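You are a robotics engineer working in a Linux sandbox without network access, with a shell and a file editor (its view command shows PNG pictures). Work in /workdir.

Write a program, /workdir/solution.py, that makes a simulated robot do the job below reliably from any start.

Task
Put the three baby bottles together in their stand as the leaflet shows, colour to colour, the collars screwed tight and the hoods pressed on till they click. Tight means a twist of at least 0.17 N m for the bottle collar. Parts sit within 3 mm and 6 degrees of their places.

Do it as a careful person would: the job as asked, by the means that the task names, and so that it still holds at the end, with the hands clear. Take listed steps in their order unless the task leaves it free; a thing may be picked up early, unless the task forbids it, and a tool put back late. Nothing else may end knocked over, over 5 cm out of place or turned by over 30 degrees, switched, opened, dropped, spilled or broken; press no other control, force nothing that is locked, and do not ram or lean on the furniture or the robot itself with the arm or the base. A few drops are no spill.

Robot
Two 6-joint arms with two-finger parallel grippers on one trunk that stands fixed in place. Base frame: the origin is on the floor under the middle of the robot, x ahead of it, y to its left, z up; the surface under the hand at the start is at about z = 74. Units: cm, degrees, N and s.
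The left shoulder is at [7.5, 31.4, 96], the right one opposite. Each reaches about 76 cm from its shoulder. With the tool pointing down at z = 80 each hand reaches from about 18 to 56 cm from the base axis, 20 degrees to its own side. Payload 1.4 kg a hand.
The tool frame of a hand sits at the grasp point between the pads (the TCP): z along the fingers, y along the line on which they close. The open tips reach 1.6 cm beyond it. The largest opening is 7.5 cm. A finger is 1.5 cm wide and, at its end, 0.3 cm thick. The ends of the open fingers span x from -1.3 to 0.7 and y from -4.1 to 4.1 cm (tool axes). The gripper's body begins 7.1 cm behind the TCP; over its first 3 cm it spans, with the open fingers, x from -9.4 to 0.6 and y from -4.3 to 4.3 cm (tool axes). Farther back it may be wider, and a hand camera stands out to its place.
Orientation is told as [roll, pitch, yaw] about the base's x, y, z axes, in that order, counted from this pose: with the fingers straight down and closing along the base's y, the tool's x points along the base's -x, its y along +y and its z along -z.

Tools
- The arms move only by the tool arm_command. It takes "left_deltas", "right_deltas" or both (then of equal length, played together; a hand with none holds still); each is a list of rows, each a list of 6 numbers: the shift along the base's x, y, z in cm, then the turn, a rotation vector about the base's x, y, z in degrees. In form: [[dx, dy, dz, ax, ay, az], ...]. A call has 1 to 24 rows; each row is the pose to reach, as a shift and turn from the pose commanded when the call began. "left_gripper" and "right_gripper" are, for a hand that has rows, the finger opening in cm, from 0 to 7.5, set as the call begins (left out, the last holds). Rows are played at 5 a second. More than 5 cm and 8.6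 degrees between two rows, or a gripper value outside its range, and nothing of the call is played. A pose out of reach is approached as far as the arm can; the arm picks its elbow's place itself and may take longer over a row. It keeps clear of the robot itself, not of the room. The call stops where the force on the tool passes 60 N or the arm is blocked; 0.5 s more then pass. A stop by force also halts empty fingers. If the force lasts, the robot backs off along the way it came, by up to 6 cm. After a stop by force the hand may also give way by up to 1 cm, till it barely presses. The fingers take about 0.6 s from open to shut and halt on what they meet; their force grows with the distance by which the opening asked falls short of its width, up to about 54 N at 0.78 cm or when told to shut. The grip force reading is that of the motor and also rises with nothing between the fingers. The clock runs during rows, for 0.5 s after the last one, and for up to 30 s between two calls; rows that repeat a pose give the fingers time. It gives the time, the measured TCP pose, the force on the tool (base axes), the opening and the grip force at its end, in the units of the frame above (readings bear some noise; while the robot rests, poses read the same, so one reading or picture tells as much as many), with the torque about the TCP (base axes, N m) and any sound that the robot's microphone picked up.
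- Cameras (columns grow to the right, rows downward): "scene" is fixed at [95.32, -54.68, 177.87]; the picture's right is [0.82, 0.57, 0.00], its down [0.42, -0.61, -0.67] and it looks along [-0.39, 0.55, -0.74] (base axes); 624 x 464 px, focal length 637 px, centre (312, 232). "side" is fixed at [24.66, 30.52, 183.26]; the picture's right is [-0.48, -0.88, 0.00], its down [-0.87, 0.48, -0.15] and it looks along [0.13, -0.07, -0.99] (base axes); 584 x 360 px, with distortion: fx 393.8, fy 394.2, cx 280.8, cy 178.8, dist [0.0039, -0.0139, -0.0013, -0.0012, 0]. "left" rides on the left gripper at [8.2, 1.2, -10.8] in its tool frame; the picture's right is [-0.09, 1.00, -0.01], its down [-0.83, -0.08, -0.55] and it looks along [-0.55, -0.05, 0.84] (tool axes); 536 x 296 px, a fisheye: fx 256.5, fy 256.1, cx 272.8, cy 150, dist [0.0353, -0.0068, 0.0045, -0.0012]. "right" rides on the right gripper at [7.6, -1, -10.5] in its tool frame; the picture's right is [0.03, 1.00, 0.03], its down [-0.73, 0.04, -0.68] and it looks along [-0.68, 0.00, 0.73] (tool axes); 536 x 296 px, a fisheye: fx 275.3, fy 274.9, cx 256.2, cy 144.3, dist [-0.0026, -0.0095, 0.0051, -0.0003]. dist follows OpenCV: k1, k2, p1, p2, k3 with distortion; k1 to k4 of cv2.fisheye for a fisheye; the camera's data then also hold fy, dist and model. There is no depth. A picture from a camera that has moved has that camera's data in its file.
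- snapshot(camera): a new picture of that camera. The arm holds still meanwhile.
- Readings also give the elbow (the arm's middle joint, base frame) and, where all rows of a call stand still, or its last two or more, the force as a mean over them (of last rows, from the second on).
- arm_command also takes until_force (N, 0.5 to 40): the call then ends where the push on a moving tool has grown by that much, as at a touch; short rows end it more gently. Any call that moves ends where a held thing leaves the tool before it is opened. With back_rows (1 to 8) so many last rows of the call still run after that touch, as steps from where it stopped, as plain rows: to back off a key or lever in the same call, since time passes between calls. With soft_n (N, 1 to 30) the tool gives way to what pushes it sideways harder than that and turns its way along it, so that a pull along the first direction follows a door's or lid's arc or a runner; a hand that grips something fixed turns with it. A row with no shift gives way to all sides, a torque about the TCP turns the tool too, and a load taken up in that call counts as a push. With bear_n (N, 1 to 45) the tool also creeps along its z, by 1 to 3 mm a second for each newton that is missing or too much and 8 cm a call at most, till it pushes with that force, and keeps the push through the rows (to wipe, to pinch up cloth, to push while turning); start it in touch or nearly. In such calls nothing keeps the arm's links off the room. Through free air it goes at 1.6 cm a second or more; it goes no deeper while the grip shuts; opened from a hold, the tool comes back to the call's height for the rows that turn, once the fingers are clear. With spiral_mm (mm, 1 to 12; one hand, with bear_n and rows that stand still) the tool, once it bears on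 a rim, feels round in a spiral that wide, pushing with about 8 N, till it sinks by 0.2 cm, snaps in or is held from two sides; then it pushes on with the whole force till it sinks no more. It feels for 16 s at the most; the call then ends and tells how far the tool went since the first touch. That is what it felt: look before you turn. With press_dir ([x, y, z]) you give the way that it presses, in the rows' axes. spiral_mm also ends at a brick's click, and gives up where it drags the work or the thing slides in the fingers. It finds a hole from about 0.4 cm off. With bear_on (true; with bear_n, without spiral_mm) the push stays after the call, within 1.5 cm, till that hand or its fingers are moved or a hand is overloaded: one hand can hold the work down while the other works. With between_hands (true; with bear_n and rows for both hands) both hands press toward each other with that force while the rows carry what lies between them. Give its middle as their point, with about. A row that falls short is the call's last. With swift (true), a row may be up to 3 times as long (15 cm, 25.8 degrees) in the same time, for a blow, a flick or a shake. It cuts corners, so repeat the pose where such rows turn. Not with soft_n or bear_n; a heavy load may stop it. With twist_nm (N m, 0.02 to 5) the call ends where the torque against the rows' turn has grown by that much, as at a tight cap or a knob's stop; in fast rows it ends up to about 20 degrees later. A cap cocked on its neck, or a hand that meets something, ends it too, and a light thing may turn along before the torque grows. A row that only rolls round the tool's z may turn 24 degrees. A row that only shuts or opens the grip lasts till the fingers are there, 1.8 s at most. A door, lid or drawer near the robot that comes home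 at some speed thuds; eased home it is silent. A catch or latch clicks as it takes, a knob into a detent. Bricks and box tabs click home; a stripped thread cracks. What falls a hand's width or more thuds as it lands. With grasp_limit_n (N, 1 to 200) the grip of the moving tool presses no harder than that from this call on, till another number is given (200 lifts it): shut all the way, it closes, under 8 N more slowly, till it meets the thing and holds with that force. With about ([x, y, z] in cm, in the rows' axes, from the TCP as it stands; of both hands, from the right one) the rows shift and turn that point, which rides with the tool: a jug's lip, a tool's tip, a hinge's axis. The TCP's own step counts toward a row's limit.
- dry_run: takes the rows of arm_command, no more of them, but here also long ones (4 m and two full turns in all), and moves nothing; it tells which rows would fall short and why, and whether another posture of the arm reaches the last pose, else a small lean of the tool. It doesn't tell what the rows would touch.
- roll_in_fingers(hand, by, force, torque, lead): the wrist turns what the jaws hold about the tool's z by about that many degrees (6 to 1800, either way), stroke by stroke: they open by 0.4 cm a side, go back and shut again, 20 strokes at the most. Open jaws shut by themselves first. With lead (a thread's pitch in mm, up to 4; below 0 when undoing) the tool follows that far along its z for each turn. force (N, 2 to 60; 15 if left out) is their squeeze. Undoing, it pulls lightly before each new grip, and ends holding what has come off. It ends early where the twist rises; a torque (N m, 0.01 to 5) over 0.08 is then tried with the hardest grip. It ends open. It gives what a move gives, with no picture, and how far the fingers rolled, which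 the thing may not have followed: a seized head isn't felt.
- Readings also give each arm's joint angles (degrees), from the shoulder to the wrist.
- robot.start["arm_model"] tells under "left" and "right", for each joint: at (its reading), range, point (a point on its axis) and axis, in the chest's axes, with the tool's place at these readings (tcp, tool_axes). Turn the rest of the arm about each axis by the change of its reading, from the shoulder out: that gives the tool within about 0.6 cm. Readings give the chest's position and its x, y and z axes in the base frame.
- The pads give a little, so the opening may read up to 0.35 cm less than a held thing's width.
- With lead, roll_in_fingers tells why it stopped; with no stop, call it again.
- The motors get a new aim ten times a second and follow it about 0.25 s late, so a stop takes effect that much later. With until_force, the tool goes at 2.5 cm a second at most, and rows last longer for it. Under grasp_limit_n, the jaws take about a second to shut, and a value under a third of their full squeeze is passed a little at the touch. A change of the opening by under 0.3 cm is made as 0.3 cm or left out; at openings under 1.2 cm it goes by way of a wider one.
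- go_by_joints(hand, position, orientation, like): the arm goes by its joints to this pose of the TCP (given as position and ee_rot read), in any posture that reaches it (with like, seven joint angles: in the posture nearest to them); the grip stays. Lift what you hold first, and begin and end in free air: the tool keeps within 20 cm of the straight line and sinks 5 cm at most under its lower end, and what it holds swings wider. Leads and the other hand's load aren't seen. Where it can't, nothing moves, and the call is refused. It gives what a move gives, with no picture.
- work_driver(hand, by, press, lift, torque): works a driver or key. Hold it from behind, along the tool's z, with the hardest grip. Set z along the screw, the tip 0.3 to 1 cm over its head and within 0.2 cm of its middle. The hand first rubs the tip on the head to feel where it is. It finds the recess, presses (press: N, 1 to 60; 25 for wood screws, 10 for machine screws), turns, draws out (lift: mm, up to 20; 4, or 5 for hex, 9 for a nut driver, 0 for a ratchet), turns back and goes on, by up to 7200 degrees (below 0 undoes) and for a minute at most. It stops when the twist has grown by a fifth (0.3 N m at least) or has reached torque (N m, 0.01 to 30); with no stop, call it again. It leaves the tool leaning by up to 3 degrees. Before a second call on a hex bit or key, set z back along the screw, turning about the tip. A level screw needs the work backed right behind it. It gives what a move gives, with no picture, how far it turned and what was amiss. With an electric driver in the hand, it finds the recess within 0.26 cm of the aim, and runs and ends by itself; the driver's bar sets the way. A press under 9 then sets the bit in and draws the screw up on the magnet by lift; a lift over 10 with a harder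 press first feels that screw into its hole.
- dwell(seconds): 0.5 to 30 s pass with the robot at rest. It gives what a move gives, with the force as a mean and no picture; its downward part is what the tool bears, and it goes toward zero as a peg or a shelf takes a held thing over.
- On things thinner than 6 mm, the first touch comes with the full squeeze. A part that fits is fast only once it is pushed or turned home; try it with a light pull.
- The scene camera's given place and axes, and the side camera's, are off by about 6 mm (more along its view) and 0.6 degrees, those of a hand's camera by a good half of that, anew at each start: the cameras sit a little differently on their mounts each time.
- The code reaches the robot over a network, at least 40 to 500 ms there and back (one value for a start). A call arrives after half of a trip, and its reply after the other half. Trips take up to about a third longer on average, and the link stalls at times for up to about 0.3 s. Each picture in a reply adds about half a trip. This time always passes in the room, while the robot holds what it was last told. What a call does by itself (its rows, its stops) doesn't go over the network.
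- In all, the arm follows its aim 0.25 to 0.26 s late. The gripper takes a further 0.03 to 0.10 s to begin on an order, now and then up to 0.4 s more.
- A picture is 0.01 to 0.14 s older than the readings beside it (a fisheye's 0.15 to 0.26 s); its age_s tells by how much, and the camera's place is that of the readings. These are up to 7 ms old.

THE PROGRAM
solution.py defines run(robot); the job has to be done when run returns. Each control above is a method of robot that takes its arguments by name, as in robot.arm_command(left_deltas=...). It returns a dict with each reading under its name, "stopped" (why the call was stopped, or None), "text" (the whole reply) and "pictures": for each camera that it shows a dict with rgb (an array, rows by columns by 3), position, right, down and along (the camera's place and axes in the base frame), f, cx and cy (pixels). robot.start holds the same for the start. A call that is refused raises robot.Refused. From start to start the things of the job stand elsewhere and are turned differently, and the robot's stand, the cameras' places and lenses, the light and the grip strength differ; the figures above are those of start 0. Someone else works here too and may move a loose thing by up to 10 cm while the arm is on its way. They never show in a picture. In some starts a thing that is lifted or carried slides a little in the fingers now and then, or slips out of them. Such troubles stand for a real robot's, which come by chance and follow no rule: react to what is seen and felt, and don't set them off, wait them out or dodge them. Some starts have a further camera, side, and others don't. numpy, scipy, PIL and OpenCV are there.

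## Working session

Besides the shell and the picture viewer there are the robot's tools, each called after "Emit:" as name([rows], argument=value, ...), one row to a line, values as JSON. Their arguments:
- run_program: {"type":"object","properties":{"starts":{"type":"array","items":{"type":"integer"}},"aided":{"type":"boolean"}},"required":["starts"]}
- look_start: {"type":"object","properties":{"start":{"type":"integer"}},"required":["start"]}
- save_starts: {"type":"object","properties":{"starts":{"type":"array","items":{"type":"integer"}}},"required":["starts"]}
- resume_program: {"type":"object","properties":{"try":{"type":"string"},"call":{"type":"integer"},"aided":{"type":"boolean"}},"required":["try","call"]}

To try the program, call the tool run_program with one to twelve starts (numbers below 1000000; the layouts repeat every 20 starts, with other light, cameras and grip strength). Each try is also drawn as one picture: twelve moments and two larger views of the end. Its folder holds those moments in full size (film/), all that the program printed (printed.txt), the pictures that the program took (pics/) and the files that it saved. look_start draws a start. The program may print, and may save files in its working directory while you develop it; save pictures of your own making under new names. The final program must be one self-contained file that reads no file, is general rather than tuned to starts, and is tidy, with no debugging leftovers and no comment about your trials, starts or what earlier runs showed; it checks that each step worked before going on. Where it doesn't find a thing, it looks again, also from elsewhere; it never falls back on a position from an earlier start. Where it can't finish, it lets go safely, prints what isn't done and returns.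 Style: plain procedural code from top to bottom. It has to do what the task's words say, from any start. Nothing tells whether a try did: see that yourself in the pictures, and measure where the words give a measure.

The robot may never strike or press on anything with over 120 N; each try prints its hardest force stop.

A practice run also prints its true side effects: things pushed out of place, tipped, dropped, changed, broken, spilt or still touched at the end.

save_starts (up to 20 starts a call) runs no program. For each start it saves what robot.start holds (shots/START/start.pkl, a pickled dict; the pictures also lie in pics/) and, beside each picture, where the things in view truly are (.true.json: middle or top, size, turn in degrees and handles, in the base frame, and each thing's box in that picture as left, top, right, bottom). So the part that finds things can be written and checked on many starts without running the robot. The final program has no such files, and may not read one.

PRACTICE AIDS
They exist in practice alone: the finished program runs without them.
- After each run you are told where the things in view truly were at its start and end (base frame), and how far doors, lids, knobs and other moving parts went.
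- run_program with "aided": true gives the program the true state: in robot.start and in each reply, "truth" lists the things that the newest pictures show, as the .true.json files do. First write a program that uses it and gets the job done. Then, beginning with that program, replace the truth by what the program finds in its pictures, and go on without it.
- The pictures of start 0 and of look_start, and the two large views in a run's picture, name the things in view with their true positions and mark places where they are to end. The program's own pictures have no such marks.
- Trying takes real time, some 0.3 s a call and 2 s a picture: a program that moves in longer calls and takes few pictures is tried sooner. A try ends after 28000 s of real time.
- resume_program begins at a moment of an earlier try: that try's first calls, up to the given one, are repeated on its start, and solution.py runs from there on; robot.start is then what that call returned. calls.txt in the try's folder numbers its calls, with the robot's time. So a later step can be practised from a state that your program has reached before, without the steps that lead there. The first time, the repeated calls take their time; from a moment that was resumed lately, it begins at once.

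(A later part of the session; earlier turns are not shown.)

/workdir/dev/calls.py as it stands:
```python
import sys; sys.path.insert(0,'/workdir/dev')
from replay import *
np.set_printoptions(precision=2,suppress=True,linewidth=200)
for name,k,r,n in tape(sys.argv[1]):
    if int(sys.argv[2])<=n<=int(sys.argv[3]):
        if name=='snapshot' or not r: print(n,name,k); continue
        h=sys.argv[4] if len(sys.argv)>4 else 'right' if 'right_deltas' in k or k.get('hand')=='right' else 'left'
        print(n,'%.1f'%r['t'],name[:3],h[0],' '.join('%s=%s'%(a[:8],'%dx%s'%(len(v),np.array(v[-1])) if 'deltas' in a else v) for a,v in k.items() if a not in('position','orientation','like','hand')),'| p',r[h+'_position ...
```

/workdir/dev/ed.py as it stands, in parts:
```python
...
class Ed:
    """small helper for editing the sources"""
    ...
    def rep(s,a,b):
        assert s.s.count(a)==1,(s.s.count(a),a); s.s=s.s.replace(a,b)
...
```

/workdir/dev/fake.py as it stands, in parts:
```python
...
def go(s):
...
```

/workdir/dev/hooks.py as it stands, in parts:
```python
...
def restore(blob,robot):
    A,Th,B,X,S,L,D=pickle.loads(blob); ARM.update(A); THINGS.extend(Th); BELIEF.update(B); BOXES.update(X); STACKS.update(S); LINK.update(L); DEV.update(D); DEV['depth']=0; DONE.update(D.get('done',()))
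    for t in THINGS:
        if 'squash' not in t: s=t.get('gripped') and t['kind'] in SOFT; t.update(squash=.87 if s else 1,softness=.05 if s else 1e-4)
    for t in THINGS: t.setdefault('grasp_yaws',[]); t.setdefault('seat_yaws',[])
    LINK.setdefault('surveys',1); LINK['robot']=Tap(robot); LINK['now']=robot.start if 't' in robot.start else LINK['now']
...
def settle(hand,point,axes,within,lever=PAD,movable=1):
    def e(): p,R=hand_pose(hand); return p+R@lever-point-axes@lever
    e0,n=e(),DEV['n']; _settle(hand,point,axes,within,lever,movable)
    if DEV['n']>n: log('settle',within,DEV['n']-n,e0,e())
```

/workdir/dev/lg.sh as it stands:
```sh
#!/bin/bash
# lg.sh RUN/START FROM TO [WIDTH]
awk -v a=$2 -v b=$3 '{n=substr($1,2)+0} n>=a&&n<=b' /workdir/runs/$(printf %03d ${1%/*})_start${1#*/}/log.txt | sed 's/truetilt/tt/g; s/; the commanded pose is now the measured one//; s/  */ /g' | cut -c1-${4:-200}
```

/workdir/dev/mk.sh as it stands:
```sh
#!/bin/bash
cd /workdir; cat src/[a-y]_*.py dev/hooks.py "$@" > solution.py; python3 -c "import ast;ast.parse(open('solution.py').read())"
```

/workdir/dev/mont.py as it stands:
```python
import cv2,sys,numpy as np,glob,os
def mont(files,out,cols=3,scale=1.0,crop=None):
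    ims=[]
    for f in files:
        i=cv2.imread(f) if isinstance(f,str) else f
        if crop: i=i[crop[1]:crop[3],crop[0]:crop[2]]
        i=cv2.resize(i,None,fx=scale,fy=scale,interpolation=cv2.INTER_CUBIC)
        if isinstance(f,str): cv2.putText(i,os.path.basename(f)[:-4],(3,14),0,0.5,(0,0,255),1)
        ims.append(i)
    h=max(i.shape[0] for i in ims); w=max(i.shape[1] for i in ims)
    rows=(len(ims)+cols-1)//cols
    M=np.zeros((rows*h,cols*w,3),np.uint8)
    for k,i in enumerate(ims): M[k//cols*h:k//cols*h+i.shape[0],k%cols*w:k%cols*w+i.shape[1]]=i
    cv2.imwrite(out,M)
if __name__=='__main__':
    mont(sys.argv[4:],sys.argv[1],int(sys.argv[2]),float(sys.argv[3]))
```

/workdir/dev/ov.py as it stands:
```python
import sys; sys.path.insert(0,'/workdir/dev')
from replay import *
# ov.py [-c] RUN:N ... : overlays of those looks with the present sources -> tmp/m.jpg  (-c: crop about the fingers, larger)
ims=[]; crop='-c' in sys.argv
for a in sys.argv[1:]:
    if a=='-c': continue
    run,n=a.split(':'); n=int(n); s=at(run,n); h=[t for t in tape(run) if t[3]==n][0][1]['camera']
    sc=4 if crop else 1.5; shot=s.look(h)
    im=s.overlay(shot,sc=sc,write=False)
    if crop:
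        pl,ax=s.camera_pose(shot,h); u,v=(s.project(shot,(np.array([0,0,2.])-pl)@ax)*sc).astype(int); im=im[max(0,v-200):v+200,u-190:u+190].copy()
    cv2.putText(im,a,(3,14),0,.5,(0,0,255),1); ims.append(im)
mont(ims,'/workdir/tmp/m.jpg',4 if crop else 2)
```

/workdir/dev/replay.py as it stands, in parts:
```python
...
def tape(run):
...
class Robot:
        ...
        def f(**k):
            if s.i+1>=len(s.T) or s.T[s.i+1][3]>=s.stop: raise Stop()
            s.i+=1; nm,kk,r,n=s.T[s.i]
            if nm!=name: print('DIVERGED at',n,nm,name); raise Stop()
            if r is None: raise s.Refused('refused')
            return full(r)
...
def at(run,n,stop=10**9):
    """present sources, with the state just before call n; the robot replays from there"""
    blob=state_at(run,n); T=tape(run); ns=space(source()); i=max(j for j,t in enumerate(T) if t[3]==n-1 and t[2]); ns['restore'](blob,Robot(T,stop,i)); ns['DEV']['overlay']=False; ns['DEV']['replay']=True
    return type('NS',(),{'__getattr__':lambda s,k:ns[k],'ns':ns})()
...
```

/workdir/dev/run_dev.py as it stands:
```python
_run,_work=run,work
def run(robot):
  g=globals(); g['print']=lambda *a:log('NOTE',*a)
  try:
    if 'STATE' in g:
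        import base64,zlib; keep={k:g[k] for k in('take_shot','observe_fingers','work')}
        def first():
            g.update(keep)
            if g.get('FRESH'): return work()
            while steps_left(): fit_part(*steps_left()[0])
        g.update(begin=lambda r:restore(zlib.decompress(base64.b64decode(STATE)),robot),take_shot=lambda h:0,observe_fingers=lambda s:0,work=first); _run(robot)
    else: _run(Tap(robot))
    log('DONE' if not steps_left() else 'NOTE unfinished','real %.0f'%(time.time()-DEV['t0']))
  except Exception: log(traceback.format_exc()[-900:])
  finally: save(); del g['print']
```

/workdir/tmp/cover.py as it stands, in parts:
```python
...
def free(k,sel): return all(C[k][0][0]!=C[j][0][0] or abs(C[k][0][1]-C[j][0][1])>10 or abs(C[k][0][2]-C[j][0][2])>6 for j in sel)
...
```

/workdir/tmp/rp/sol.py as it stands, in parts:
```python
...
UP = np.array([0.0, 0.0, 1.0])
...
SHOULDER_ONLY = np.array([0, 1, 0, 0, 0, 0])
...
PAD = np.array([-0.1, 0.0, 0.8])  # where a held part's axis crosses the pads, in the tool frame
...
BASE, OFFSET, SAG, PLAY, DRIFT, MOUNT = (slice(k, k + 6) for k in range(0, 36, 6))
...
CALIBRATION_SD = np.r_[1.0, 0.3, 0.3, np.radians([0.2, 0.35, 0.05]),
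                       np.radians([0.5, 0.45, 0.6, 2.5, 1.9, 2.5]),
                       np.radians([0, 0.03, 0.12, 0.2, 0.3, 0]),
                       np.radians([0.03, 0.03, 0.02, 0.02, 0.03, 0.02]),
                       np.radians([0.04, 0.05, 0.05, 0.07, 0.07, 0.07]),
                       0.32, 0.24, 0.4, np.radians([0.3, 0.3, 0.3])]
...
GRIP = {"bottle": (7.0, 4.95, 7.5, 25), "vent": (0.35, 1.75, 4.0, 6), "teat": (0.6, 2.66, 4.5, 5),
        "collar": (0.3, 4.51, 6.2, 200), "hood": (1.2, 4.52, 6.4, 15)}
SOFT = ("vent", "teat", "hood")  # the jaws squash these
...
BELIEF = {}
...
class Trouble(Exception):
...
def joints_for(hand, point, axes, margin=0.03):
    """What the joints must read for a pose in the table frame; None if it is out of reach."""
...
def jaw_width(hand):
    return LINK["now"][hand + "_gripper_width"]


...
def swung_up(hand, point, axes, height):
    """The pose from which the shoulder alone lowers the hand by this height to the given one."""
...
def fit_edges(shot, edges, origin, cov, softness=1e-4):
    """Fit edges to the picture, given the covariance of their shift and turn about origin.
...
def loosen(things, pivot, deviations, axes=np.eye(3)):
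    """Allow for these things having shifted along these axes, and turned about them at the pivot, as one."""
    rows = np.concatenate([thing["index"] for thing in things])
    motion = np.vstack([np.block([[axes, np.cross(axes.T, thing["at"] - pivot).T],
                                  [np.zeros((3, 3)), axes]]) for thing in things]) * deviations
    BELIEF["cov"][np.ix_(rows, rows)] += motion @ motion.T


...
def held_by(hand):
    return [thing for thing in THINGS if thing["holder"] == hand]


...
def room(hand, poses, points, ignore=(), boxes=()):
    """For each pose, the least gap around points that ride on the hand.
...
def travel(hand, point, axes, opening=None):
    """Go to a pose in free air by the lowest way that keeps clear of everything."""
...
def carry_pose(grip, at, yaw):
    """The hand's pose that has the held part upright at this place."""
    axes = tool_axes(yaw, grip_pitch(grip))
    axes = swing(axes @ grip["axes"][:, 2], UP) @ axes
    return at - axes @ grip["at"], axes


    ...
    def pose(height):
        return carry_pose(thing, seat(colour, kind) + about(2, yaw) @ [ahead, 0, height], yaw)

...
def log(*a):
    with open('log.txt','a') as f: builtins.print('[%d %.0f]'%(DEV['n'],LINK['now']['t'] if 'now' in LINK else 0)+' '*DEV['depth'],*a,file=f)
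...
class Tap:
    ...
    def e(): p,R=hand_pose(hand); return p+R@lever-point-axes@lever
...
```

```bash
cd /workdir && cat > dev/bias2.py <<'E'
import sys,re; sys.path.insert(0,'/workdir/dev')
from replay import *
np.set_printoptions(precision=1,suppress=True,linewidth=200)
# bias2.py RUN...: bottles put back by the collar: true minus estimated offset of the foot (mm; ahead, aside), and true offset, at the last look before the descent
A=[]
for d in [d for r in sys.argv[1:] for d in sorted(glob.glob(W+'runs/%03d_*'%int(r)))]:
    L=open(d+'/log.txt').read().split('\n'); T={t[3]:t for t in tape(os.path.basename(d)) if t[2]}; print(d[-2:],end=': '); inl=None
    for l in L:
        if re.match(r'\[(\d+) \d+\] +lower .bot',l): inl=1; looks=[]
        m=re.match(r'\[(\d+) \d+\] +look (.*)\| .(...) at \[(.*?)\] tilt .* inhand \[.*\] (\S+)',l)
        if m and inl: looks.append(m)
        if inl and (re.match(r'\[(\d+) \d+\] +-> .bot .* seat',l) or 'TROUBLE' in l):
            inl=0; m=looks[-2]
            if m[3]!='col': continue
            r=T[int(m[1])][2]; at=np.array(m[4].split(),float)
            g=lambda nm,r=r:min([t for t in r['truth'] if t['name']==nm],key=lambda t:np.linalg.norm(t['centre'][:2]-at[:2]))
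            st=g('bottle stand'); u=np.array([np.cos(np.radians(st['yaw'])),np.sin(np.radians(st['yaw']))]); hole=min([st['centre'][:2]+k*8.5*u for k in(-1,0,1)],key=lambda h:np.linalg.norm(h-at[:2]))
            al=np.array(r['pictures']['left']['along'][:2]); al/=np.linalg.norm(al); o=[]
            for r2 in (r,T[int(looks[-1][1])-2][2]):
                b,t=np.array(g('vented baby bottle',r2)['centre']),np.array(g('latex teat',r2)['centre']); foot=b-(t-b)/np.linalg.norm(t-b)*6.1; e=foot[:2]-hole; o+=[10*e@al,10*(al[0]*e[1]-al[1]*e[0]),foot[2]]
            print('%s p%.0f(%.0f,%.0f,%.1f)(%.0f,%.0f,%.1f)'%(m[1],float(m[5]),*o),*re.findall('tsta:\S+',m[2]),'FAIL' if 'TROUBLE' in l else '',end='| ')
    print()
E
export OMP_NUM_THREADS=1; python3 dev/bias2.py 30
```

```text
40: 397 p12(7,1,77.8)(4,1,77.3) tsta:94 FAIL| 422 p11(3,-1,77.7)(-0,-1,77.1) tsta:91 | 534 p14(4,2,77.8)(2,1,77.1) tsta:92 | 674 p24(5,2,77.8)(-1,1,76.9) | 
41: 412 p16(3,-1,78.0)(-3,-1,77.0) | 531 p26(2,-0,78.1)(-2,-1,77.2) | 647 p11(4,-0,78.0)(1,-0,77.4) | 
42: 467 p24(2,1,76.8)(-1,-1,76.2) | 615 p15(5,1,77.0)(3,0,76.6) FAIL| 632 p15(5,-0,77.2)(0,0,76.3) | 773 p13(4,0,77.1)(2,-1,76.6) | 
43: 361 p12(7,-1,78.2)(4,-0,77.8) FAIL| 378 p12(7,1,78.2)(4,-0,77.8) FAIL| 396 p12(6,-4,78.3)(4,-3,77.8) FAIL| 424 p12(3,3,78.1)(0,-0,77.4) | 
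44: 479 p36(5,2,78.1)(7,1,77.8) FAIL| 503 p37(5,2,78.0)(6,1,77.8) FAIL| 538 p40(4,3,78.1)(3,1,77.8) FAIL| 562 p40(2,-2,78.2)(0,-0,77.5) | 683 p18(5,2,78.2)(1,2,77.5) | 806 p12(5,2,78.2)(5,2,78.1) FAIL| 827 p12(3,2,78.1)(2,2,77.4) | 
45: 535 p33(3,-0,78.4)(-0,0,77.5) | 664 p27(7,-2,78.6)(8,-1,78.3) FAIL| 695 p27(5,-2,78.4)(6,-1,78.3) FAIL| 746 p27(7,1,78.8)(2,-1,77.9) | 862 p19(3,-2,78.6)(1,-1,78.1) | 
46: 468 p25(4,2,77.2)(3,3,76.7) | 585 p11(6,-0,77.3)(3,-0,76.6) | 761 p13(5,0,77.1)(3,1,76.8) tsta:96 | 
47: 591 p36(41,-5,87.8)(40,-6,87.1) | 709 p19(5,1,77.3)(-1,-0,76.2) | 821 p18(2,1,77.1)(0,-1,76.5) | 
48: 391 p10(3,-1,77.9)(-2,-1,76.7) tsta:98 | 511 p8(4,-1,78.1)(-1,-0,77.1) tsta:97 | 650 p26(6,0,78.0)(2,-0,77.3) | 
49: 478 p13(3,1,78.3)(-0,0,77.6) | 612 p18(4,-1,78.4)(-1,-0,77.6) | 769 p11(5,1,78.4)(1,0,77.6) | /workdir/dev/bias2.py:21: SyntaxWarning: invalid escape sequence '\S'
  print('%s p%.0f(%.0f,%.0f,%.1f)(%.0f,%.0f,%.1f)'%(m[1],float(m[5]),*o),*re.findall('tsta:\S+',m[2]),'FAIL' if 'TROUBLE' in l else '',end='| ')
```

```bash
cd /workdir && export OMP_NUM_THREADS=1; python3 dev/calls.py 30/43 604 607; python3 - <<'E'
import sys; sys.path.insert(0,'/workdir/dev')
from replay import *
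T=tape('30/43')
for t in T[-4:]:
    if t[2] and 'text' in t[2]: print(t[0],t[3],[l for l in t[2]['text'].split('\n') if 'joint' in l or 'reach' in l or 'short' in l])
E
bash dev/lg.sh 30/43 355 372 230
```

```text
604 752.8 arm l left_del=4x[ 0.17 -0.19  5.31 -0.51 -0.69 -0.11] | p [40.49, 20.44, 93.8] F [0.2, 0.4, -2.0] M [-0.01, -0.1, -0.04] w 4.37 g 51.4  
605 757.4 arm l left_del=17x[-11.44   5.92 -16.48   2.2    0.75  51.28] | p [29.59, 26.23, 81.75] F [0.9, -1.6, 3.6] M [-0.02, 0.1, 0.0] w 4.37 g 51.4  
606 758.2 go_ l  | p [29.56, 26.19, 81.7] F [0.9, 1.1, -0.7] M [0.01, -0.03, -0.01] w 4.37 g 51.5  
607 759.1 go_ r  | p [29.53, -41.02, 101.0] F [0.4, -0.4, 0.1] M [-0.03, 0.02, -0.02] w 7.5 g 0.1  
arm_command 604 ['left_joint angles: [8.2, 7.9, 0.0, 107.4, 44.4, 64.3, -42.6]', 'right_joint angles: [-26.1, 2.2, 0.0, 94.8, 77.6, 87.9, -2.3]', "left joints allow a turn about the tool's z of: [70.0, -170.0]"]
arm_command 605 ['left_joint angles: [8.2, -11.1, 0.0, 158.2, 1.8, 89.7, 3.5]', "left hand out of reach, approached as far as the arm can: row 16 (row 16: the arm would meet the robot's body; short by 0.8 cm and 0.0 degrees)", 'right_joint angles: [-26.1, 2.2, 0.0, 94.8, 77.6, 87.9, -2.3]', "left joints allow a turn about the tool's z of: [130.0, -120.0]"]
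go_by_joints 606 ['left_joint angles: [8.2, -11.0, 0.0, 158.3, 1.7, 89.7, 3.6]', 'right_joint angles: [-26.1, 2.2, 0.0, 94.8, 77.6, 87.9, -2.3]']
go_by_joints 607 ['left_joint angles: [8.2, -11.0, 0.0, 158.3, 1.7, 89.7, 3.6]', 'right_joint angles: [-26.0, 2.2, 0.0, 94.8, 77.5, 88.0, -2.3]']
[356 485] look l gcol:90 ghoo:100 yhoo:98 phoo:100 ttea:85 ttea:68 ttea:89 gbot:79 ybot:71 pbot:82 | gcol at [43.25 28.47 15.83] tilt 0.3 err [ 0.66 -0.33 0.08] tt 0 inhand [ 0.05 -0.03 1.95] 12.4
[358 486] look l gcol:91 ghoo:100 yhoo:97 phoo:98 ttea:?42 ttea:65 ttea:93 gbot:80 ybot:71 pbot:84 | gcol at [43.27 28.43 14.71] tilt 0.5 err [ 0.66 -0.26 0.06] tt 1 inhand [ 0.05 -0.03 1.95] 12.3
[360 488] settle 0.08 2 [-0.48 -0.17 0.04] [ 0.01 -0.01 0.04]
[361 488] look l gcol:92 ghoo:93 yhoo:97 phoo:100 ttea:69 ttea:62 ttea:95 gbot:82 ybot:67 pbot:80 | gcol at [43.62 28.56 14.69] tilt 1.2 err [ 0.7 -0.23 0.04] tt 1 inhand [ 0.05 -0.02 1.95] 12.4
[368 495] settle 0.11 7 [ 0.42 -0.09 0.86] [ 0.19 -0.04 0.39]
[370 496] look l gcol:90 yhoo:100 phoo:98 ttea:78 ttea:63 ttea:87 gbot:80 ybot:68 pbot:79 | gcol at [43.45 28.57 14.17] tilt 1.2 err [ 0.73 -0.33 0.02] tt 2 inhand [ 0.05 -0.02 1.95] 12.4
[371 498] TROUBLE the green bottle does not go down gbot at [43. 28.56 4.24] tilt 0.2 err [ 0.8 -0.32 0.04] tt 0 inhand [ 2.35 -0.08 12.56] 12.3
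[371 498] NOTE Trying again: the green bottle does not go down.
[372 498] look l gcol:91 ghoo:93 yhoo:?46 phoo:92 ttea:?42 ttea:71 ttea:?35 gbot:79 ybot:68 pbot:75 | gcol at [42.87 28.66 14.99] tilt 0.4 err [ 0.58 -0.24 -0.16] tt 0 inhand [ 0.05 -0.02 1.95] 12.3
[372 498] fit_part bottle green real 781 cpu 60
[372 498] lower gbot green 
```

```bash
cd /workdir && export OMP_NUM_THREADS=1; python3 dev/ov.py 30/45:45 30/45:220 30/48:743 30/43:437; for a in "45 45" "45 220" "48 743" "43 437"; do set -- $a; bash dev/lg.sh 30/$1 $(($2-3)) $2 200; done
```

```text
[42 51] find_lost ({} {} {} {} {} {} {} {} {} {} {} {} {} {} {} {} {} {} {}) 
[42 51] look l gbot:78 ybot:72 pbot:79 gven:68 yven:58 pven:58 tsta:99
[42 51] look l gbot:78 pbot:77 gven:67 yven:74 pven:67
[42 51] look l ybot:82 gven:83 yven:88
[42 51] look l ycol:100 gbot:82 ybot:78 pbot:74 gven:81 yven:92 pven:?55 tsta:99
[42 51] look l gbot:88 ybot:86 pbot:90 gven:73 yven:88 pven:?45 tsta:99
[42 51] look l ycol:100 pcol:100 ghoo:90 yhoo:100 phoo:100 ttea:95 ttea:96 gbot:85 ybot:80 pbot:75 tsta:99
[42 51] look l ycol:100 ghoo:97 yhoo:100 phoo:100 ttea:96 gbot:87 ybot:89 pbot:87 gven:85 yven:88 pven:?39 tsta:100
[42 51] look l ycol:100 pcol:89 ghoo:97 yhoo:100 phoo:100 ttea:93 gven:86 yven:86 pven:X30 tsta:98
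[42 51] look l ycol:100 pcol:100 ghoo:96 yhoo:100 phoo:100 ttea:98 ttea:97 gbot:81 ybot:91 pbot:77 gven:61 yven:69 tsta:100
[42 51] look l ycol:100 ghoo:97 yhoo:100 phoo:100 ttea:90 ttea:95 gbot:83 ybot:83 pbot:75 gven:79 yven:81 tsta:99
[42 51] look l pcol:95 ghoo:98 yhoo:100 phoo:100 gbot:72 pbot:82 gven:83 yven:88 pven:?42 tsta:97
[42 51] look l gcol:100 pcol:95 ghoo:100 yhoo:100 phoo:100 ttea:89 ttea:96 ttea:91 tsta:97
[42 51] look l gcol:98 ycol:98 pcol:98 ghoo:91 yhoo:100 phoo:100 ttea:89 ttea:96 ttea:96 gbot:77 pbot:82 gven:63 yven:76 pven:56 tsta:99
[42 51] look l ycol:100 pcol:100 ghoo:93 yhoo:100 phoo:100 ttea:98 ttea:96 ttea:100 gbot:86 ybot:91 pbot:86 gven:61 yven:64 pven:?54 tsta:98
[42 51] look r gcol:100 ycol:100 pcol:99 ghoo:100 yhoo:96 phoo:100 ttea:98 ttea:92 ttea:88 gbot:65 ybot:84 pbot:65 yven:60 pven:?43 tsta:100
[42 51] look r gcol:100 ycol:95 pcol:96 ghoo:100 yhoo:96 phoo:100 ttea:98 ttea:94 ttea:88 gbot:63 ybot:73 pbot:70 gven:75 yven:75 pven:?54 tsta:100
[42 51] look r ycol:100 pcol:98 ghoo:100 yhoo:100 phoo:100 ttea:90 ttea:92 gbot:59 ybot:80 pbot:72 tsta:100
[42 51] look r gcol:94 ycol:100 pcol:97 yhoo:100 ttea:85 ttea:86 ttea:74 gbot:76 ybot:89 pbot:72 gven:71 yven:69 tsta:100
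[42 51] look r gcol:99 ycol:100 pcol:97 ghoo:100 yhoo:96 phoo:100 ttea:94 ttea:92 ttea:91 gbot:66 ybot:74 pbot:68 gven:75 yven:70 tsta:100
[42 51] -> gcol:0.1 ycol:0.1 pcol:0.1 ghoo:0.2 yhoo:0.1 phoo:0.1 ttea:0.1 ttea:0.1 ttea:0.1 gbot:0.3 ybot:0.4 pbot:0.3 gven:0.5 yven:0.4 pven:0.6 tsta:0.2
[42 51] fit_part bottle green real 275 cpu 59
[42 51] pick left gbot 0.97 0.17 
[45 86] look l gbot:X22 ybot:X31 pbot:?23 gven:X30 pven:91
[45 86] TROUBLE the green bottle is not where it was gbot at [36.13 44.42 0. ] tilt 0.1 err [-0.17 0.23 0. ] tt 0
[45 86] NOTE Trying again: the green bottle is not where it was.
[218 289] look l ghoo:100 yhoo:100 phoo:97 ybot:92 pbot:90 gven:96 yven:X30 pven:74
[218 289] -> gven at [44.09 21.14 13. ] tilt 0.0 err [-0.01 -0.26 0. ] tt 0
[218 289] fit_part vent yellow real 505 cpu 75
[218 289] pick left yven 0.38 0.24 
[220 292] look l yven:X30 pven:89
[220 292] TROUBLE the yellow vent is not where it was yven at [48.65 47.28 10.11] tilt 0.0 err [-0.05 -0.02 0.11] tt 0
[220 292] NOTE Trying again: the yellow vent is not where it was.
[740 983] look r yhoo:100 phoo:100 pbot:77
[740 983] -> yhoo at [38.78 2. 0. ] tilt 0.0 err [-0.62 -0.6 0.02] tt 0
[740 983] pick left yhoo -0.71 0.17 
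[743 993] look l pcol:81 yhoo:100 phoo:X3 pbot:82
[743 993] TROUBLE the pink hood is not where it was yhoo at [38.83 2.04 -0. ] tilt 0.0 err [-0.57 -0.56 0.02] tt 0
[743 993] NOTE Trying again: the pink hood is not where it was.
[434 555] look l ycol:97 ghoo:95 phoo:100
[435 557] settle 0.35 1 [ 0.08 -0.45 0.97] [ 0.12 -0.16 0.38]
[435 557] take_hold left ycol -0.91 0.59 
[437 558] look l ycol:X25 ghoo:89
[437 558] TROUBLE the yellow collar is not between the jaws ycol at [ 44.63 -19.67 0.01] tilt 0.2 err [ 0.33 -0.17 0.06] tt 0
[437 558] NOTE Trying again: the yellow collar is not between the jaws.
```

View /workdir/tmp/m.jpg

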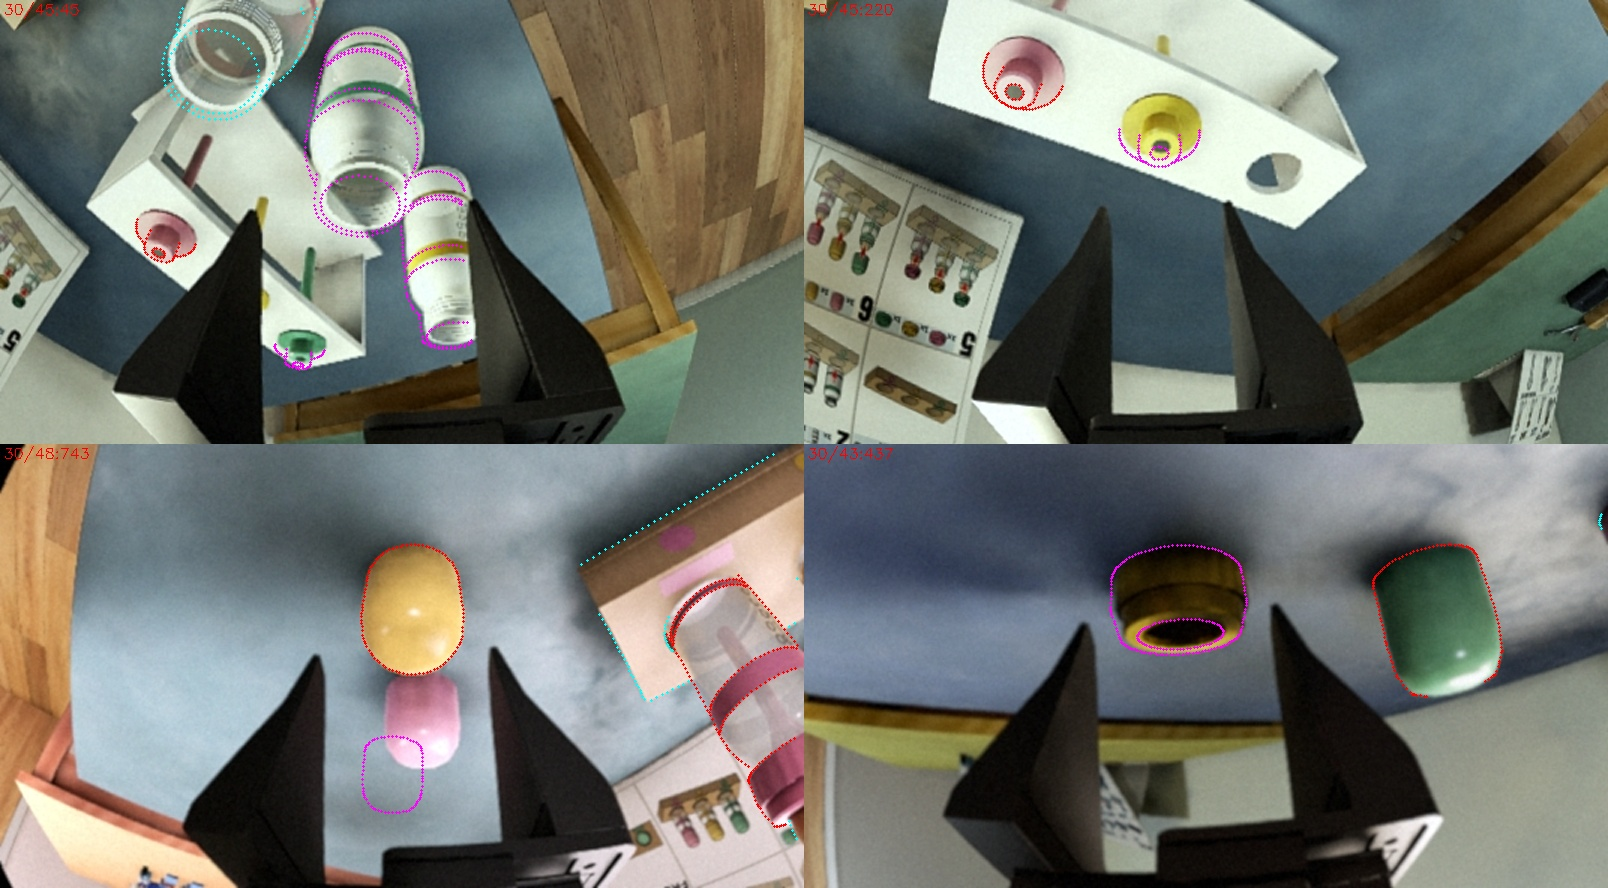

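```bash
cd /workdir && export OMP_NUM_THREADS=1; bash dev/lg.sh 30/48 670 700 220; python3 dev/ov.py -c 30/48:677 30/48:681 30/48:828 30/41:714 2>&1 | tail -1
```

```text
[671 910] look l gcol:100 ycol:100 pcol:100 ghoo:88 yhoo:100 phoo:100 ttea:85 ttea:100 gbot:84 ybot:74 pbot:94 tsta:90 | ghoo at [49.03 31.02 17.62] tilt 1.3 err [-0.43 -0.7 -0.06] tt 0 inhand [ 0.17 -0.01 2.97] 10.9
[672 911] settle 0.25 1 [-0.11 0.39 -0.53] [-0.04 0.24 -0.1 ]
[674 913] look l gcol:93 ycol:100 pcol:97 ghoo:57 yhoo:100 ttea:87 ttea:86 gbot:75 ybot:74 pbot:94 tsta:89 | ghoo at [49.15 30.78 13.8 ] tilt 0.2 err [-0.45 -0.73 -0.08] tt 1 inhand [ 0.2 -0.01 2.95] 11.3
[674 913] refit True 0.57->0.57 [0. 0. 0.] 0.0 ghoo at [49.15 30.78 13.8 ] tilt 0.2 err [-0.45 -0.73 -0.08] tt 1 inhand [ 0.2 -0.01 2.95] 11.3
[680 919] settle 0.08 6 [-0.12 0.14 -0.24] [-0.08 -0.03 -0.03]
[681 919] look l gcol:94 ycol:100 pcol:97 ghoo:45 yhoo:100 ttea:89 ttea:100 gbot:73 ybot:76 pbot:93 tsta:87 | ghoo at [49.15 30.55 14.04] tilt 0.7 err [-0.47 -0.64 -0.04] tt 2 inhand [ 0.22 -0.01 2.94] 11.5
[681 919] SLID True 0.45->0.72 [ 0.47 -0. -0.31] 11.4 ghoo at [48.63 30.54 14.24] tilt 10.8 err [-0.51 -0.64 0.12] tt 2 inhand [ 0.69 -0.01 2.63] 22.9
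[687 925] settle 0.08 6 [-0.63 -0.12 0.21] [-0.08 0.01 0.17]
[688 925] look l gcol:94 ycol:100 pcol:100 ghoo:60 yhoo:93 ttea:83 ttea:97 gbot:76 ybot:84 pbot:93 | ghoo at [49.37 30.58 14.18] tilt 3.3 err [-0.47 -0.7 -0. ] tt 13 inhand [ 0.57 -0.01 2.72] 20.4
[688 925] refit True 0.60->0.60 [0. 0. 0.] 0.0 ghoo at [49.37 30.58 14.18] tilt 3.3 err [-0.47 -0.7 -0. ] tt 13 inhand [ 0.57 -0.01 2.72] 20.4
[695 932] settle 0.08 7 [ 0.19 -0.1 0.14] [ 0.01 -0.01 0.09]
[696 932] look l gcol:100 ycol:100 pcol:99 ghoo:69 yhoo:97 ttea:86 ttea:100 gbot:81 ybot:80 pbot:95 | ghoo at [49.37 30.66 14.1 ] tilt 2.7 err [-0.35 -0.64 0.02] tt 11 inhand [0.48 0. 2.78] 19.0
[697 933] settle 0.08 1 [ 0.18 -0.05 0.06] [-0.07 -0.02 0.05]
KeyError: 'camera'
```

```bash
cd /workdir && export OMP_NUM_THREADS=1; bash dev/lg.sh 30/48 697 730 200; python3 dev/ov.py -c 30/48:671 30/48:674 30/48:681 30/48:828  2>&1 | tail -1; python3 dev/calls.py 30/48 668 682 | sed 's/|.* w / w /'
```

```text
[697 933] settle 0.08 1 [ 0.18 -0.05 0.06] [-0.07 -0.02 0.05]
[711 945] settle 0.11 14 [ 0.07 -0.02 0.84] [0.15 0.05 0.76]
[711 945] -> ghoo at [49.2 30.76 14.01] tilt 0.9 err [-0.44 -0.64 -0.07] tt 10 inhand [0.48 0. 2.78] 19.0 seat [49.05 30.71 12.95] left tcp [48.7 30.76 16.79] F [-4.4, -0.9, 3.6] M [-0.05, 0.08, 0.01]
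[716 950] !! arm_command ['heard: snap']
[718 956] check_seated ghoo green 
[720 957] look l gcol:100 ycol:100 pcol:100 ghoo:98 yhoo:100 phoo:100 ttea:89 ttea:100 gbot:69 ybot:70 pbot:92 tsta:89
[720 957] -> ghoo at [49.06 30.68 12.95] tilt 0.0 err [-0.54 -0.72 -0.03] tt 0
[720 957] fit_part hood yellow real 1551 cpu 68
[720 957] pick right yhoo 0.20 0.45 
[723 964] look r yhoo:100 phoo:100
[725 966] settle 0.35 2 [-0.26 0.4 0.46] [-0.13 -0.07 -0.21]
[725 966] take_hold right yhoo 0.20 0.45 
[727 968] look r yhoo:100
[730 970] settle 0.15 3 [-0.16 -0.16 0.32] [-0.2 -0.04 -0.1 ]
668 905.6 arm l left_del=4x[ 0.11  0.09  5.71 -0.38 -0.24  0.25]  w 4.03 g 11.5  
669 snapshot {'camera': 'left'}
670 910.0 arm l left_del=16x[ 9.93 31.67 12.75  0.67 -0.75 43.31]  w 4.03 g 11.3  
671 snapshot {'camera': 'left'}
672 911.2 arm l left_del=1x[ 0.06 -0.61  0.3  -0.98 -0.84 -0.21]  w 4.03 g 11.8  
673 913.1 arm l left_del=4x[ 0.15 -0.27 -4.14 -0.32 -0.39  0.05]  w 4.49 g 19.7  
674 snapshot {'camera': 'left'}
675 914.7 arm l left_del=1x[ 0.04  0.02  0.19  0.34 -0.63 -0.4 ]  w 4.49 g 18.5  
676 915.5 arm l left_del=1x[ 0.14  0.16 -0.43 -0.11  0.15  0.68]  w 4.49 g 18.3  
677 916.4 arm l left_del=1x[ 0.01  0.02  0.08 -0.11 -0.02 -0.24]  w 4.49 g 18.5  
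678 917.2 arm l left_del=1x[ 0.01 -0.05  0.01 -0.16  0.06 -0.04]  w 4.49 g 18.2  
679 918.1 arm l left_del=1x[ 0.08 -0.05  0.08 -0.15 -0.18 -0.04]  w 4.49 g 18.0  
680 919.0 arm l left_del=1x[ 0.08  0.13  0.09  0.05 -0.18  0.11]  w 4.49 g 18.0  
681 snapshot {'camera': 'left'}
682 920.7 arm l left_del=2x[ -0.42   0.24  -0.53   0.82 -10.71   0.31]  w 4.49 g 18.5  
```

View /workdir/tmp/m.jpg

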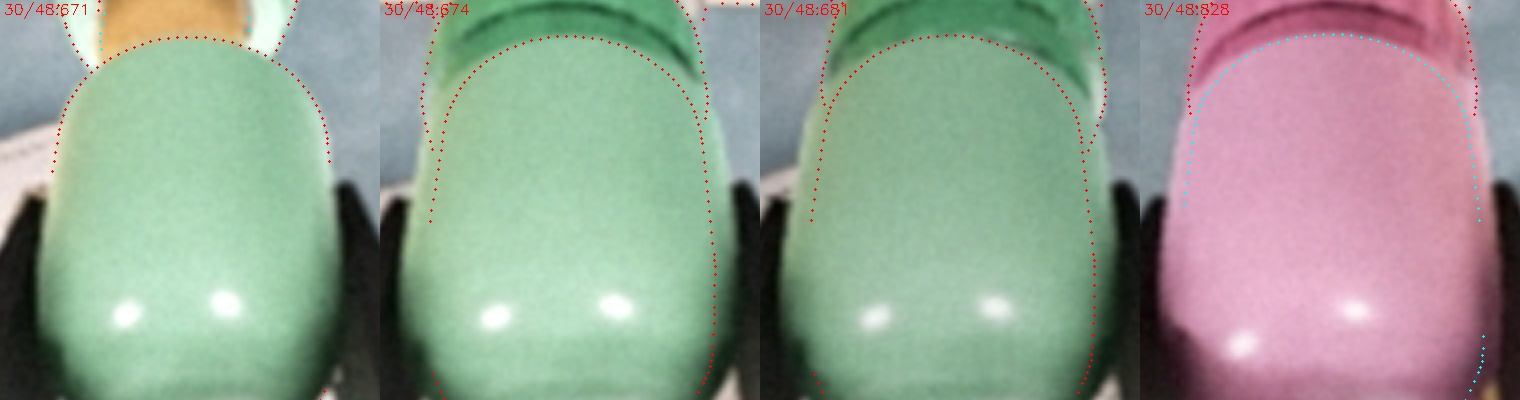

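```bash
cd /workdir && export OMP_NUM_THREADS=1; cp -r src tmp/src_30; cat dev/ed.py; python3 - <<'E'
import sys; sys.path.insert(0,'dev')
from ed import Ed
with Ed('a_head') as e:
    e.rep('''# Heights of a part over its place: where it is lined up on its way down, where it has entered, where it is let go.
WAY_DOWN = {"bottle": (4.2, 2.2, 0.1), "vent": (9.6, 0.2, 0.2), "teat": (3.0, 0.7, 0.7),
            "collar": (6.4, 1.3, 0.5), "hood": (5.2, 0.3, 0.3)}''','''# Heights of a part over its place: where it arrives, where it must be centred, where it has entered, where it ends.
WAY_DOWN = {"bottle": (4.4, 2.5, 2.1, 0.1), "vent": (9.6, 0.4, 0.2, 0.2), "teat": (3.0, 0.9, 0.7, 0.7),
            "collar": (6.4, 1.7, 1.2, 0.5), "hood": (5.2, 0.6, 0.3, 0.3)}''')
    e.rep('ASIDE = (0, 0, 0.14, -0.14, 0.28, -0.28)','ASIDE = (0, -0.15, 0.15, 0, -0.3, 0.3)')
    e.rep('"collar": 34, "hood": 38','"collar": 22, "hood": 38')
    e.rep('[16, 42, 15.5]','[17, 42, 15.5]')
with Ed('d_see') as e:
    e.rep('''    shot["blur"] = change[6]\n''','')
    e.rep('''    thing["blur"] = shot["blur"]\n''','')
    e.rep('''    thing["match"] = match
    if match <''','''    if match < 0.6 and not thing["holder"]:
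        doubt = np.zeros(len(rows))
        doubt[DRIFT], doubt[-6:-4] = (4 * CALIBRATION_SD[DRIFT]) ** 2, 0.1 ** 2
        wider = fit_edges(shot, edges, origin, cov + slopes * doubt @ slopes.T)
        if wider[-1] > max(0.7, match + 0.25):
            BELIEF["cov"][rows, rows] += doubt
            change, information, stretch, match = wider
    thing["match"] = match
    if match <''')
    e.rep('''"grasp_yaws": [], "seat_yaws": []})''','''"grasp_yaws": [], "seat_yaws": [], "spots": []})''')
with Ed('f_plan') as e:
    e.rep('''    joints = [joints_for(hand, pose[0] + height * UP, pose[1], 0.1) for height in (0, lift)]''','''    ends = [pose, (pose[0] + lift * UP, pose[1])]
    joints = [joints_for(hand, *end, 0.1) for end in ends]''')
    e.rep('''room(hand, [pose], points, ignore)[0]''','''room(hand, ends, points, ignore).min()''')
with Ed('g_work') as e:
    e.rep('''    thing["usual"] = 0.75
    if thing["kind"] in SOFT:
        thing.update(squash=np.clip((jaw_width(hand) + 0.08) / GRIP[thing["kind"]][1], 0.65, 0.97), softness=0.05)
''','''    thing.update(usual=0.75, width=0)
''')
    e.rep('''        return False
    loosen(held_by(hand), PAD''','''        return False
    if thing["kind"] in SOFT and abs(jaw_width(hand) - thing["width"]) > 0.15:
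        thing.update(width=jaw_width(hand), softness=0.05,
                     squash=np.clip((jaw_width(hand) + 0.08) / GRIP[thing["kind"]][1], 0.65, 0.98))
    loosen(held_by(hand), PAD''')
    e.rep('''    choices = []
    for k in [k for k in np.argsort(costs) if free[k] > 3.8][:30]:''','''    costs += sum(2 * (np.linalg.norm(spots - spot, axis=1) < 3) for spot in thing["spots"])
    choices = []
    for k in [k for k in np.argsort(costs) if free[k] > 3.8][:30]:''')
    e.rep('''    travel(hand, *carry_pose(thing, spots[k] + 2.5 * UP, yaw))''','''    thing["spots"].append(spots[k])
    travel(hand, *carry_pose(thing, spots[k] + 2.5 * UP, yaw))''')
    e.rep('first, entered, last = WAY_DOWN[kind]','first, centred, entered, last = WAY_DOWN[kind]')
    e.rep('''swung_up("left", *pose(entered + 0.3), 0.8), speed=1.2)''','''swung_up("left", *pose(centred + 0.3), 0.6), speed=1.2)''')
    e.rep('''swung_up("left", *pose(entered), 0.8)''','''swung_up("left", *pose(centred), 0.6)''')
    e.rep('''settle("left", *pose(entered), 0.11, thing["at"], SHOULDER_ONLY)''','''settle("left", *swung_up("left", *pose(centred), entered - centred), 0.11, thing["at"], SHOULDER_ONLY)''')
E
sed -i "s/t.setdefault('seat_yaws',\[\])/t.setdefault('seat_yaws',[]); t.setdefault('spots',[]); t.setdefault('width',0)/" dev/hooks.py
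bash dev/mk.sh dev/run_dev.py; (python3 dev/fake.py 0 1 2 3 4 5 6 7 8 9 > tmp/f1.txt 2>&1; python3 dev/fake.py 10 11 12 13 14 15 16 17 18 19 >> tmp/f1.txt 2>&1) & python3 dev/events.py 30/43 30/44 30/45 30/47 30/48; wait; cat tmp/f1.txt
```

```text
import re
class Ed:
    """small helper for editing the sources"""
    def __init__(s,n): s.p='/workdir/src/%s.py'%n if '/' not in n else n; s.s=open(s.p).read()
    def __enter__(s): return s
    def __exit__(s,t,*a):
        if t is None: open(s.p,'w').write(s.s)
    def rep(s,a,b):
        assert s.s.count(a)==1,(s.s.count(a),a); s.s=s.s.replace(a,b)
    def span(s,name):
        a=re.search(r'^def %s\('%name,s.s,re.M).start(); m=re.search(r'\n\n\n|\n*\Z',s.s[a:]); return a,a+m.start()
    def fn(s,name,text):
        a,b=s.span(name); s.s=s.s[:a]+text.strip('\n')+s.s[b:] if text.strip() else s.s[:a]+s.s[b+3:]
    def after(s,name,text):
        a,b=s.span(name); s.s=s.s[:b]+'\n\n\n'+text.strip('\n')+s.s[b:]
30/43 34 49 607
30/44 32 47 967
30/45 64 96 1014
30/47 34 49 962
30/48 33 48 850
0 Lgbot:10 Lybot:10 Lpbot:10 Lgven:10 Lyven:14 Lpven:22 Lttea:10 Lttea:10 Lttea:30 Lgcol:10 Lycol:14 Lpcol:22 Rghoo:22 Lghoo:10 Lyhoo:38 Lphoo:10
    [] [468 833] DONE real 14
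1 Lgbot:10 Lybot:10 Lpbot:10 Lgven:10 Lyven:26 Lpven:18 Lttea:10 Lttea:10 Lttea:14 Lgcol:18 Lycol:22 Lpcol:10 Lghoo:14 Lyhoo:34 Lphoo:30
    [] [467 818] DONE real 17
2 Lgbot:10 Lybot:10 Lpbot:10 Lgven:38 Lyven:42 Lpven:38 Lttea:10 Lttea:14 Lttea:22 Lgcol:22 Lycol:10 Rpcol:10 Lpcol:10 Lghoo:38 Ryhoo:10 Lyhoo:10 Lphoo:26
    [] [484 863] DONE real 18
3 Lgbot:10 Lybot:6 Lpbot:6 Lgven:26 Lyven:14 Lpven:10 Lttea:22 Lttea:10 Lttea:22 Lgcol:10 Rycol:10 Lycol:10 Lpcol:14 Lghoo:38 Lyhoo:34 Lphoo:34
    [] [465 833] DONE real 17
4 Lgbot:10 Lybot:10 Lpbot:10 Lgven:26 Lyven:26 Lpven:22 Lttea:14 Lttea:10 Lttea:10 Rgcol:10 Lgcol:10 Lycol:18 Lpcol:10 Rghoo:10 Lghoo:10 Lyhoo:10 Lphoo:26
    [] [479 853] DONE real 15
5 Lgbot:10 Lybot:10 Lpbot:10 Lgven:22 Lyven:14 Lpven:14 Lttea:10 Lttea:10 Lttea:10 Rgcol:10 Lgcol:10 Lycol:22 Lpcol:22 Rghoo:30 Lghoo:10 Lyhoo:14 Lphoo:38
    [] [492 875] DONE real 19
6 Lgbot:10 Lybot:10 Lpbot:10 Lgven:30 Lyven:10 Lpven:18 Lttea:14 Lttea:22 Lttea:30 Lgcol:18 Lycol:10 Rpcol:10 Lpcol:10 Rghoo:10 Lghoo:18 Lyhoo:10 Lphoo:22
    [] [479 856] DONE real 14
7 Lgbot:10 Lybot:10 Lpbot:10 Lgven:38 Lyven:14 Lpven:26 Lttea:10 Lttea:10 Lttea:10 Rgcol:10 Lgcol:10 Lycol:18 Lpcol:14 Lghoo:10 Lyhoo:38 Lphoo:34
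    [] [467 834] DONE real 14
Traceback (most recent call last):
  File "/workdir/dev/fake.py", line 49, in <module>
    for s in sys.argv[1:]: go(int(s))
                           ~~^^^^^^^^
  File "/workdir/dev/fake.py", line 6, in go
    S=pickle.load(open(f'shots/{s}/start.pkl','rb')); T=[]
                  ~~~~^^^^^^^^^^^^^^^^^^^^^^^^^^^^^
FileNotFoundError: [Errno 2] No such file or directory: 'shots/8/start.pkl'
10 Lgbot:10 Lybot:10 Lpbot:10 Lgven:38 Lyven:26 Lpven:10 Lttea:10 Lttea:10 Lttea:10 Rgcol:10 Lgcol:10 Lycol:10 Lpcol:10 Lghoo:26 Lyhoo:22 Rphoo:26 Lphoo:10
    [] [477 867] DONE real 19
11 Lgbot:22 Lybot:10 Lpbot:14 Lgven:42 Lyven:26 Lpven:34 Lttea:10 Lttea:10 Lttea:18 Lgcol:18 Rycol:10 Lycol:10 Lpcol:22 Lghoo:34 Lyhoo:38 Lphoo:38
    [] [473 834] DONE real 12
12 Lgbot:10 Lybot:10 Lpbot:10 Lgven:22 Lyven:30 Lpven:18 Lttea:14 Lttea:22 Lttea:22 Rgcol:10 Lgcol:18 Lycol:22 Lpcol:10 Rghoo:26 Lghoo:18 Lyhoo:10 Lphoo:26
    [] [488 868] DONE real 15
13 Lgbot:10 Lybot:10 Lpbot:10 Lgven:14 Lyven:34 Lpven:22 Lttea:10 Lttea:10 Lttea:30 Lgcol:22 Lycol:10 Rpcol:10 Lpcol:14 Lghoo:26 Lyhoo:10 Rphoo:22 Lphoo:14
    [] [479 856] DONE real 15
14 Lgbot:22 Lybot:14 Lpbot:10 Lgven:34 Lyven:22 Lpven:26 Lttea:26 Lttea:14 Rttea:10 Lttea:10 Rgcol:10 Lgcol:22 Lycol:18 Lpcol:18 Rghoo:34 Lghoo:30 Lyhoo:22 Lphoo:34
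    [] [525 919] DONE real 16
15 Lgbot:10 Lybot:6 Lpbot:10 Lgven:10 Lyven:14 Lpven:26 Lttea:10 Lttea:18 Rttea:10 Lttea:14 Lgcol:18 Rycol:10 Lycol:10 Lpcol:14 Rghoo:10 Lghoo:10 Lyhoo:34 Lphoo:18
    [] [491 885] DONE real 16
16 Lgbot:10 Lybot:10 Lpbot:6 Lgven:18 Lyven:22 Lpven:30 Lttea:10 Lttea:10 Lttea:10 Lgcol:14 Lycol:10 Rpcol:10 Lpcol:10 Lghoo:18 Ryhoo:14 Lyhoo:10 Lphoo:34
    [] [473 859] DONE real 17
17 Lgbot:10 Lybot:10 Lpbot:22 Lgven:50 Lyven:34 Lpven:42 Lttea:14 Lttea:10 Lttea:26 Lgcol:22 Rycol:10 Lycol:10 Lpcol:10 Rghoo:10 Lghoo:10 Lyhoo:38 Lphoo:34
    [] [484 870] DONE real 20
18 Lgbot:10 Lybot:10 Lpbot:6 Lgven:38 Lyven:42 Lpven:34 Lttea:10 Lttea:10 Lttea:18 Rgcol:6 Lgcol:10 Lycol:18 Lpcol:10 Lghoo:14 Lyhoo:38 Rphoo:10 Lphoo:10
    [] [480 852] DONE real 16
19 Lghoo:22 Lgbot:10 Lybot:10 Lpbot:10 Lgven:34 Lyven:42 Lpven:38 Lttea:10 Lttea:10 Lttea:18 Lgcol:18 Rycol:10 Lycol:10 Lpcol:10 Lghoo:10 Lyhoo:14 Lphoo:38
    [] [477 853] DONE real 16
```

```bash
cd /workdir && grep -l "thud" runs/0*/log.txt; grep -h "thud\|slipped out" runs/02[4-9]*/log.txt | cut -c1-150 | head -20; grep -c "SLID" runs/02[7-9]*/log.txt | tr '\n' ' ' | sed 's/runs.//g; s/.log.txt//g'; grep -h "!!" runs/030*/log.txt | grep -v snap | sed 's/^[^!]*//' | cut -c1-150 | sort | uniq -c
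```

```text
runs/008_start0/log.txt
runs/027_start9/log.txt
runs/028_start12/log.txt
runs/030_start47/log.txt
[694 925]     !! arm_command ['heard: thud, thud']
[695 927]      !! arm_command ['heard: thud']
[157 202]   TROUBLE the yellow vent has slipped out yven at [46.29 20.28 13.3 ] tilt 0.0 err [-1.31 -0.32 -1.  ] truetilt 0
[157 202] NOTE Trying again: the yellow vent has slipped out.
[296 341]      !! arm_command ['heard: thud']
[385 529]  TROUBLE the green collar has slipped out
[385 529] NOTE Trying again: the green collar has slipped out.
027_start10:0 027_start11:0 027_start14:0 027_start2:0 027_start3:0 027_start4:0 027_start5:0 027_start6:0 027_start7:0 027_start9:0 028_start12:7 028_start13:3 028_start15:3 028_start16:4 028_start17:0 028_start18:4 028_start19:0 028_start22:0 028_start26:4 028_start28:3 029_start12:0 029_start13:0 029_start15:0 029_start26:0       1 !! arm_command ["left hand out of reach, approached as far as the arm can: row 16 (row 16: the arm would meet the robot's body; short by 0.8 cm and 0.
      1 !! arm_command ['heard: thud']
      1 !! arm_command ['stopped in row 3 (left hand): the held thing left the tool; the commanded pose is now the measured one']
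      1 !! arm_command ['stopped in row 4 (left hand): the held thing left the tool; the commanded pose is now the measured one']
```

```bash
cd /workdir && bash dev/lg.sh 27/9 684 697 200; echo; bash dev/lg.sh 28/12 290 298 200; grep -H "collar has slipped" runs/028*/log.txt | head -1;  grep -H "left the tool" runs/030*/log.txt | cut -c1-90
```

```text
[684 913] look l ybot:80 ttea:72 pbot:88 ghoo:100 ycol:99 pcol:100 | ghoo at [50.86 22.86 14.02] tilt 1.0 err [ 0.12 -0.04 0.04] tt 2 inhand [-0.19 0.02 2.61] 16.7
[687 916] settle 0.11 3 [ 0.04 -0.02 0.77] [-0.15 0.01 -0.33]
[687 916] -> ghoo at [50.67 22.89 12.92] tilt 0.5 err [ 0.09 -0.01 0.04] tt 1 inhand [-0.19 0.02 2.61] 16.7 seat [50.82 22.88 12.95] left tcp [49.77 23.02 15.38] F [-5.5, 1.2, -1.2] M [-0.03, -0.04, 0
[694 925] !! arm_command ['heard: thud, thud']
[694 927] check_seated ghoo green 
[695 927] !! arm_command ['heard: thud']
[696 929] look l tsta:90 gbot:X14 ybot:83 pbot:85 ttea:97 yhoo:100 pcol:100 phoo:95
[696 929] TROUBLE the green hood does not sit in its place ghoo at [50.83 23.05 12.95] tilt 0.0 err [ 9.73 25.85 12.97] tt 0

[295 341] settle 0.08 7 [-0. -0.04 0.18] [-0.07 -0.04 0.1 ]
[296 341] !! arm_command ['heard: thud']
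[298 344] settle 0.11 2 [ 0.08 -0.1 0.87] [-0.12 -0.01 -0.13]
[298 344] -> ttea at [40.75 13.62 13.74] tilt 0.3 err [-6.94 -6.98 0.54] tt 0 inhand [0.69 0.02 1.68] 25.7 seat [40.88 13.63 13.17] left tcp [40.66 13.64 15.55] F [-4.4, 1.2, 0.9] M [-0.03, -0.1, 0.0]
runs/028_start18/log.txt:[385 529]  TROUBLE the green collar has slipped out
runs/030_start40/log.txt:[261 317]      !! arm_command ['stopped in row 3 (left hand): the
runs/030_start44/log.txt:[249 274]      !! arm_command ['stopped in row 4 (left hand): the
```

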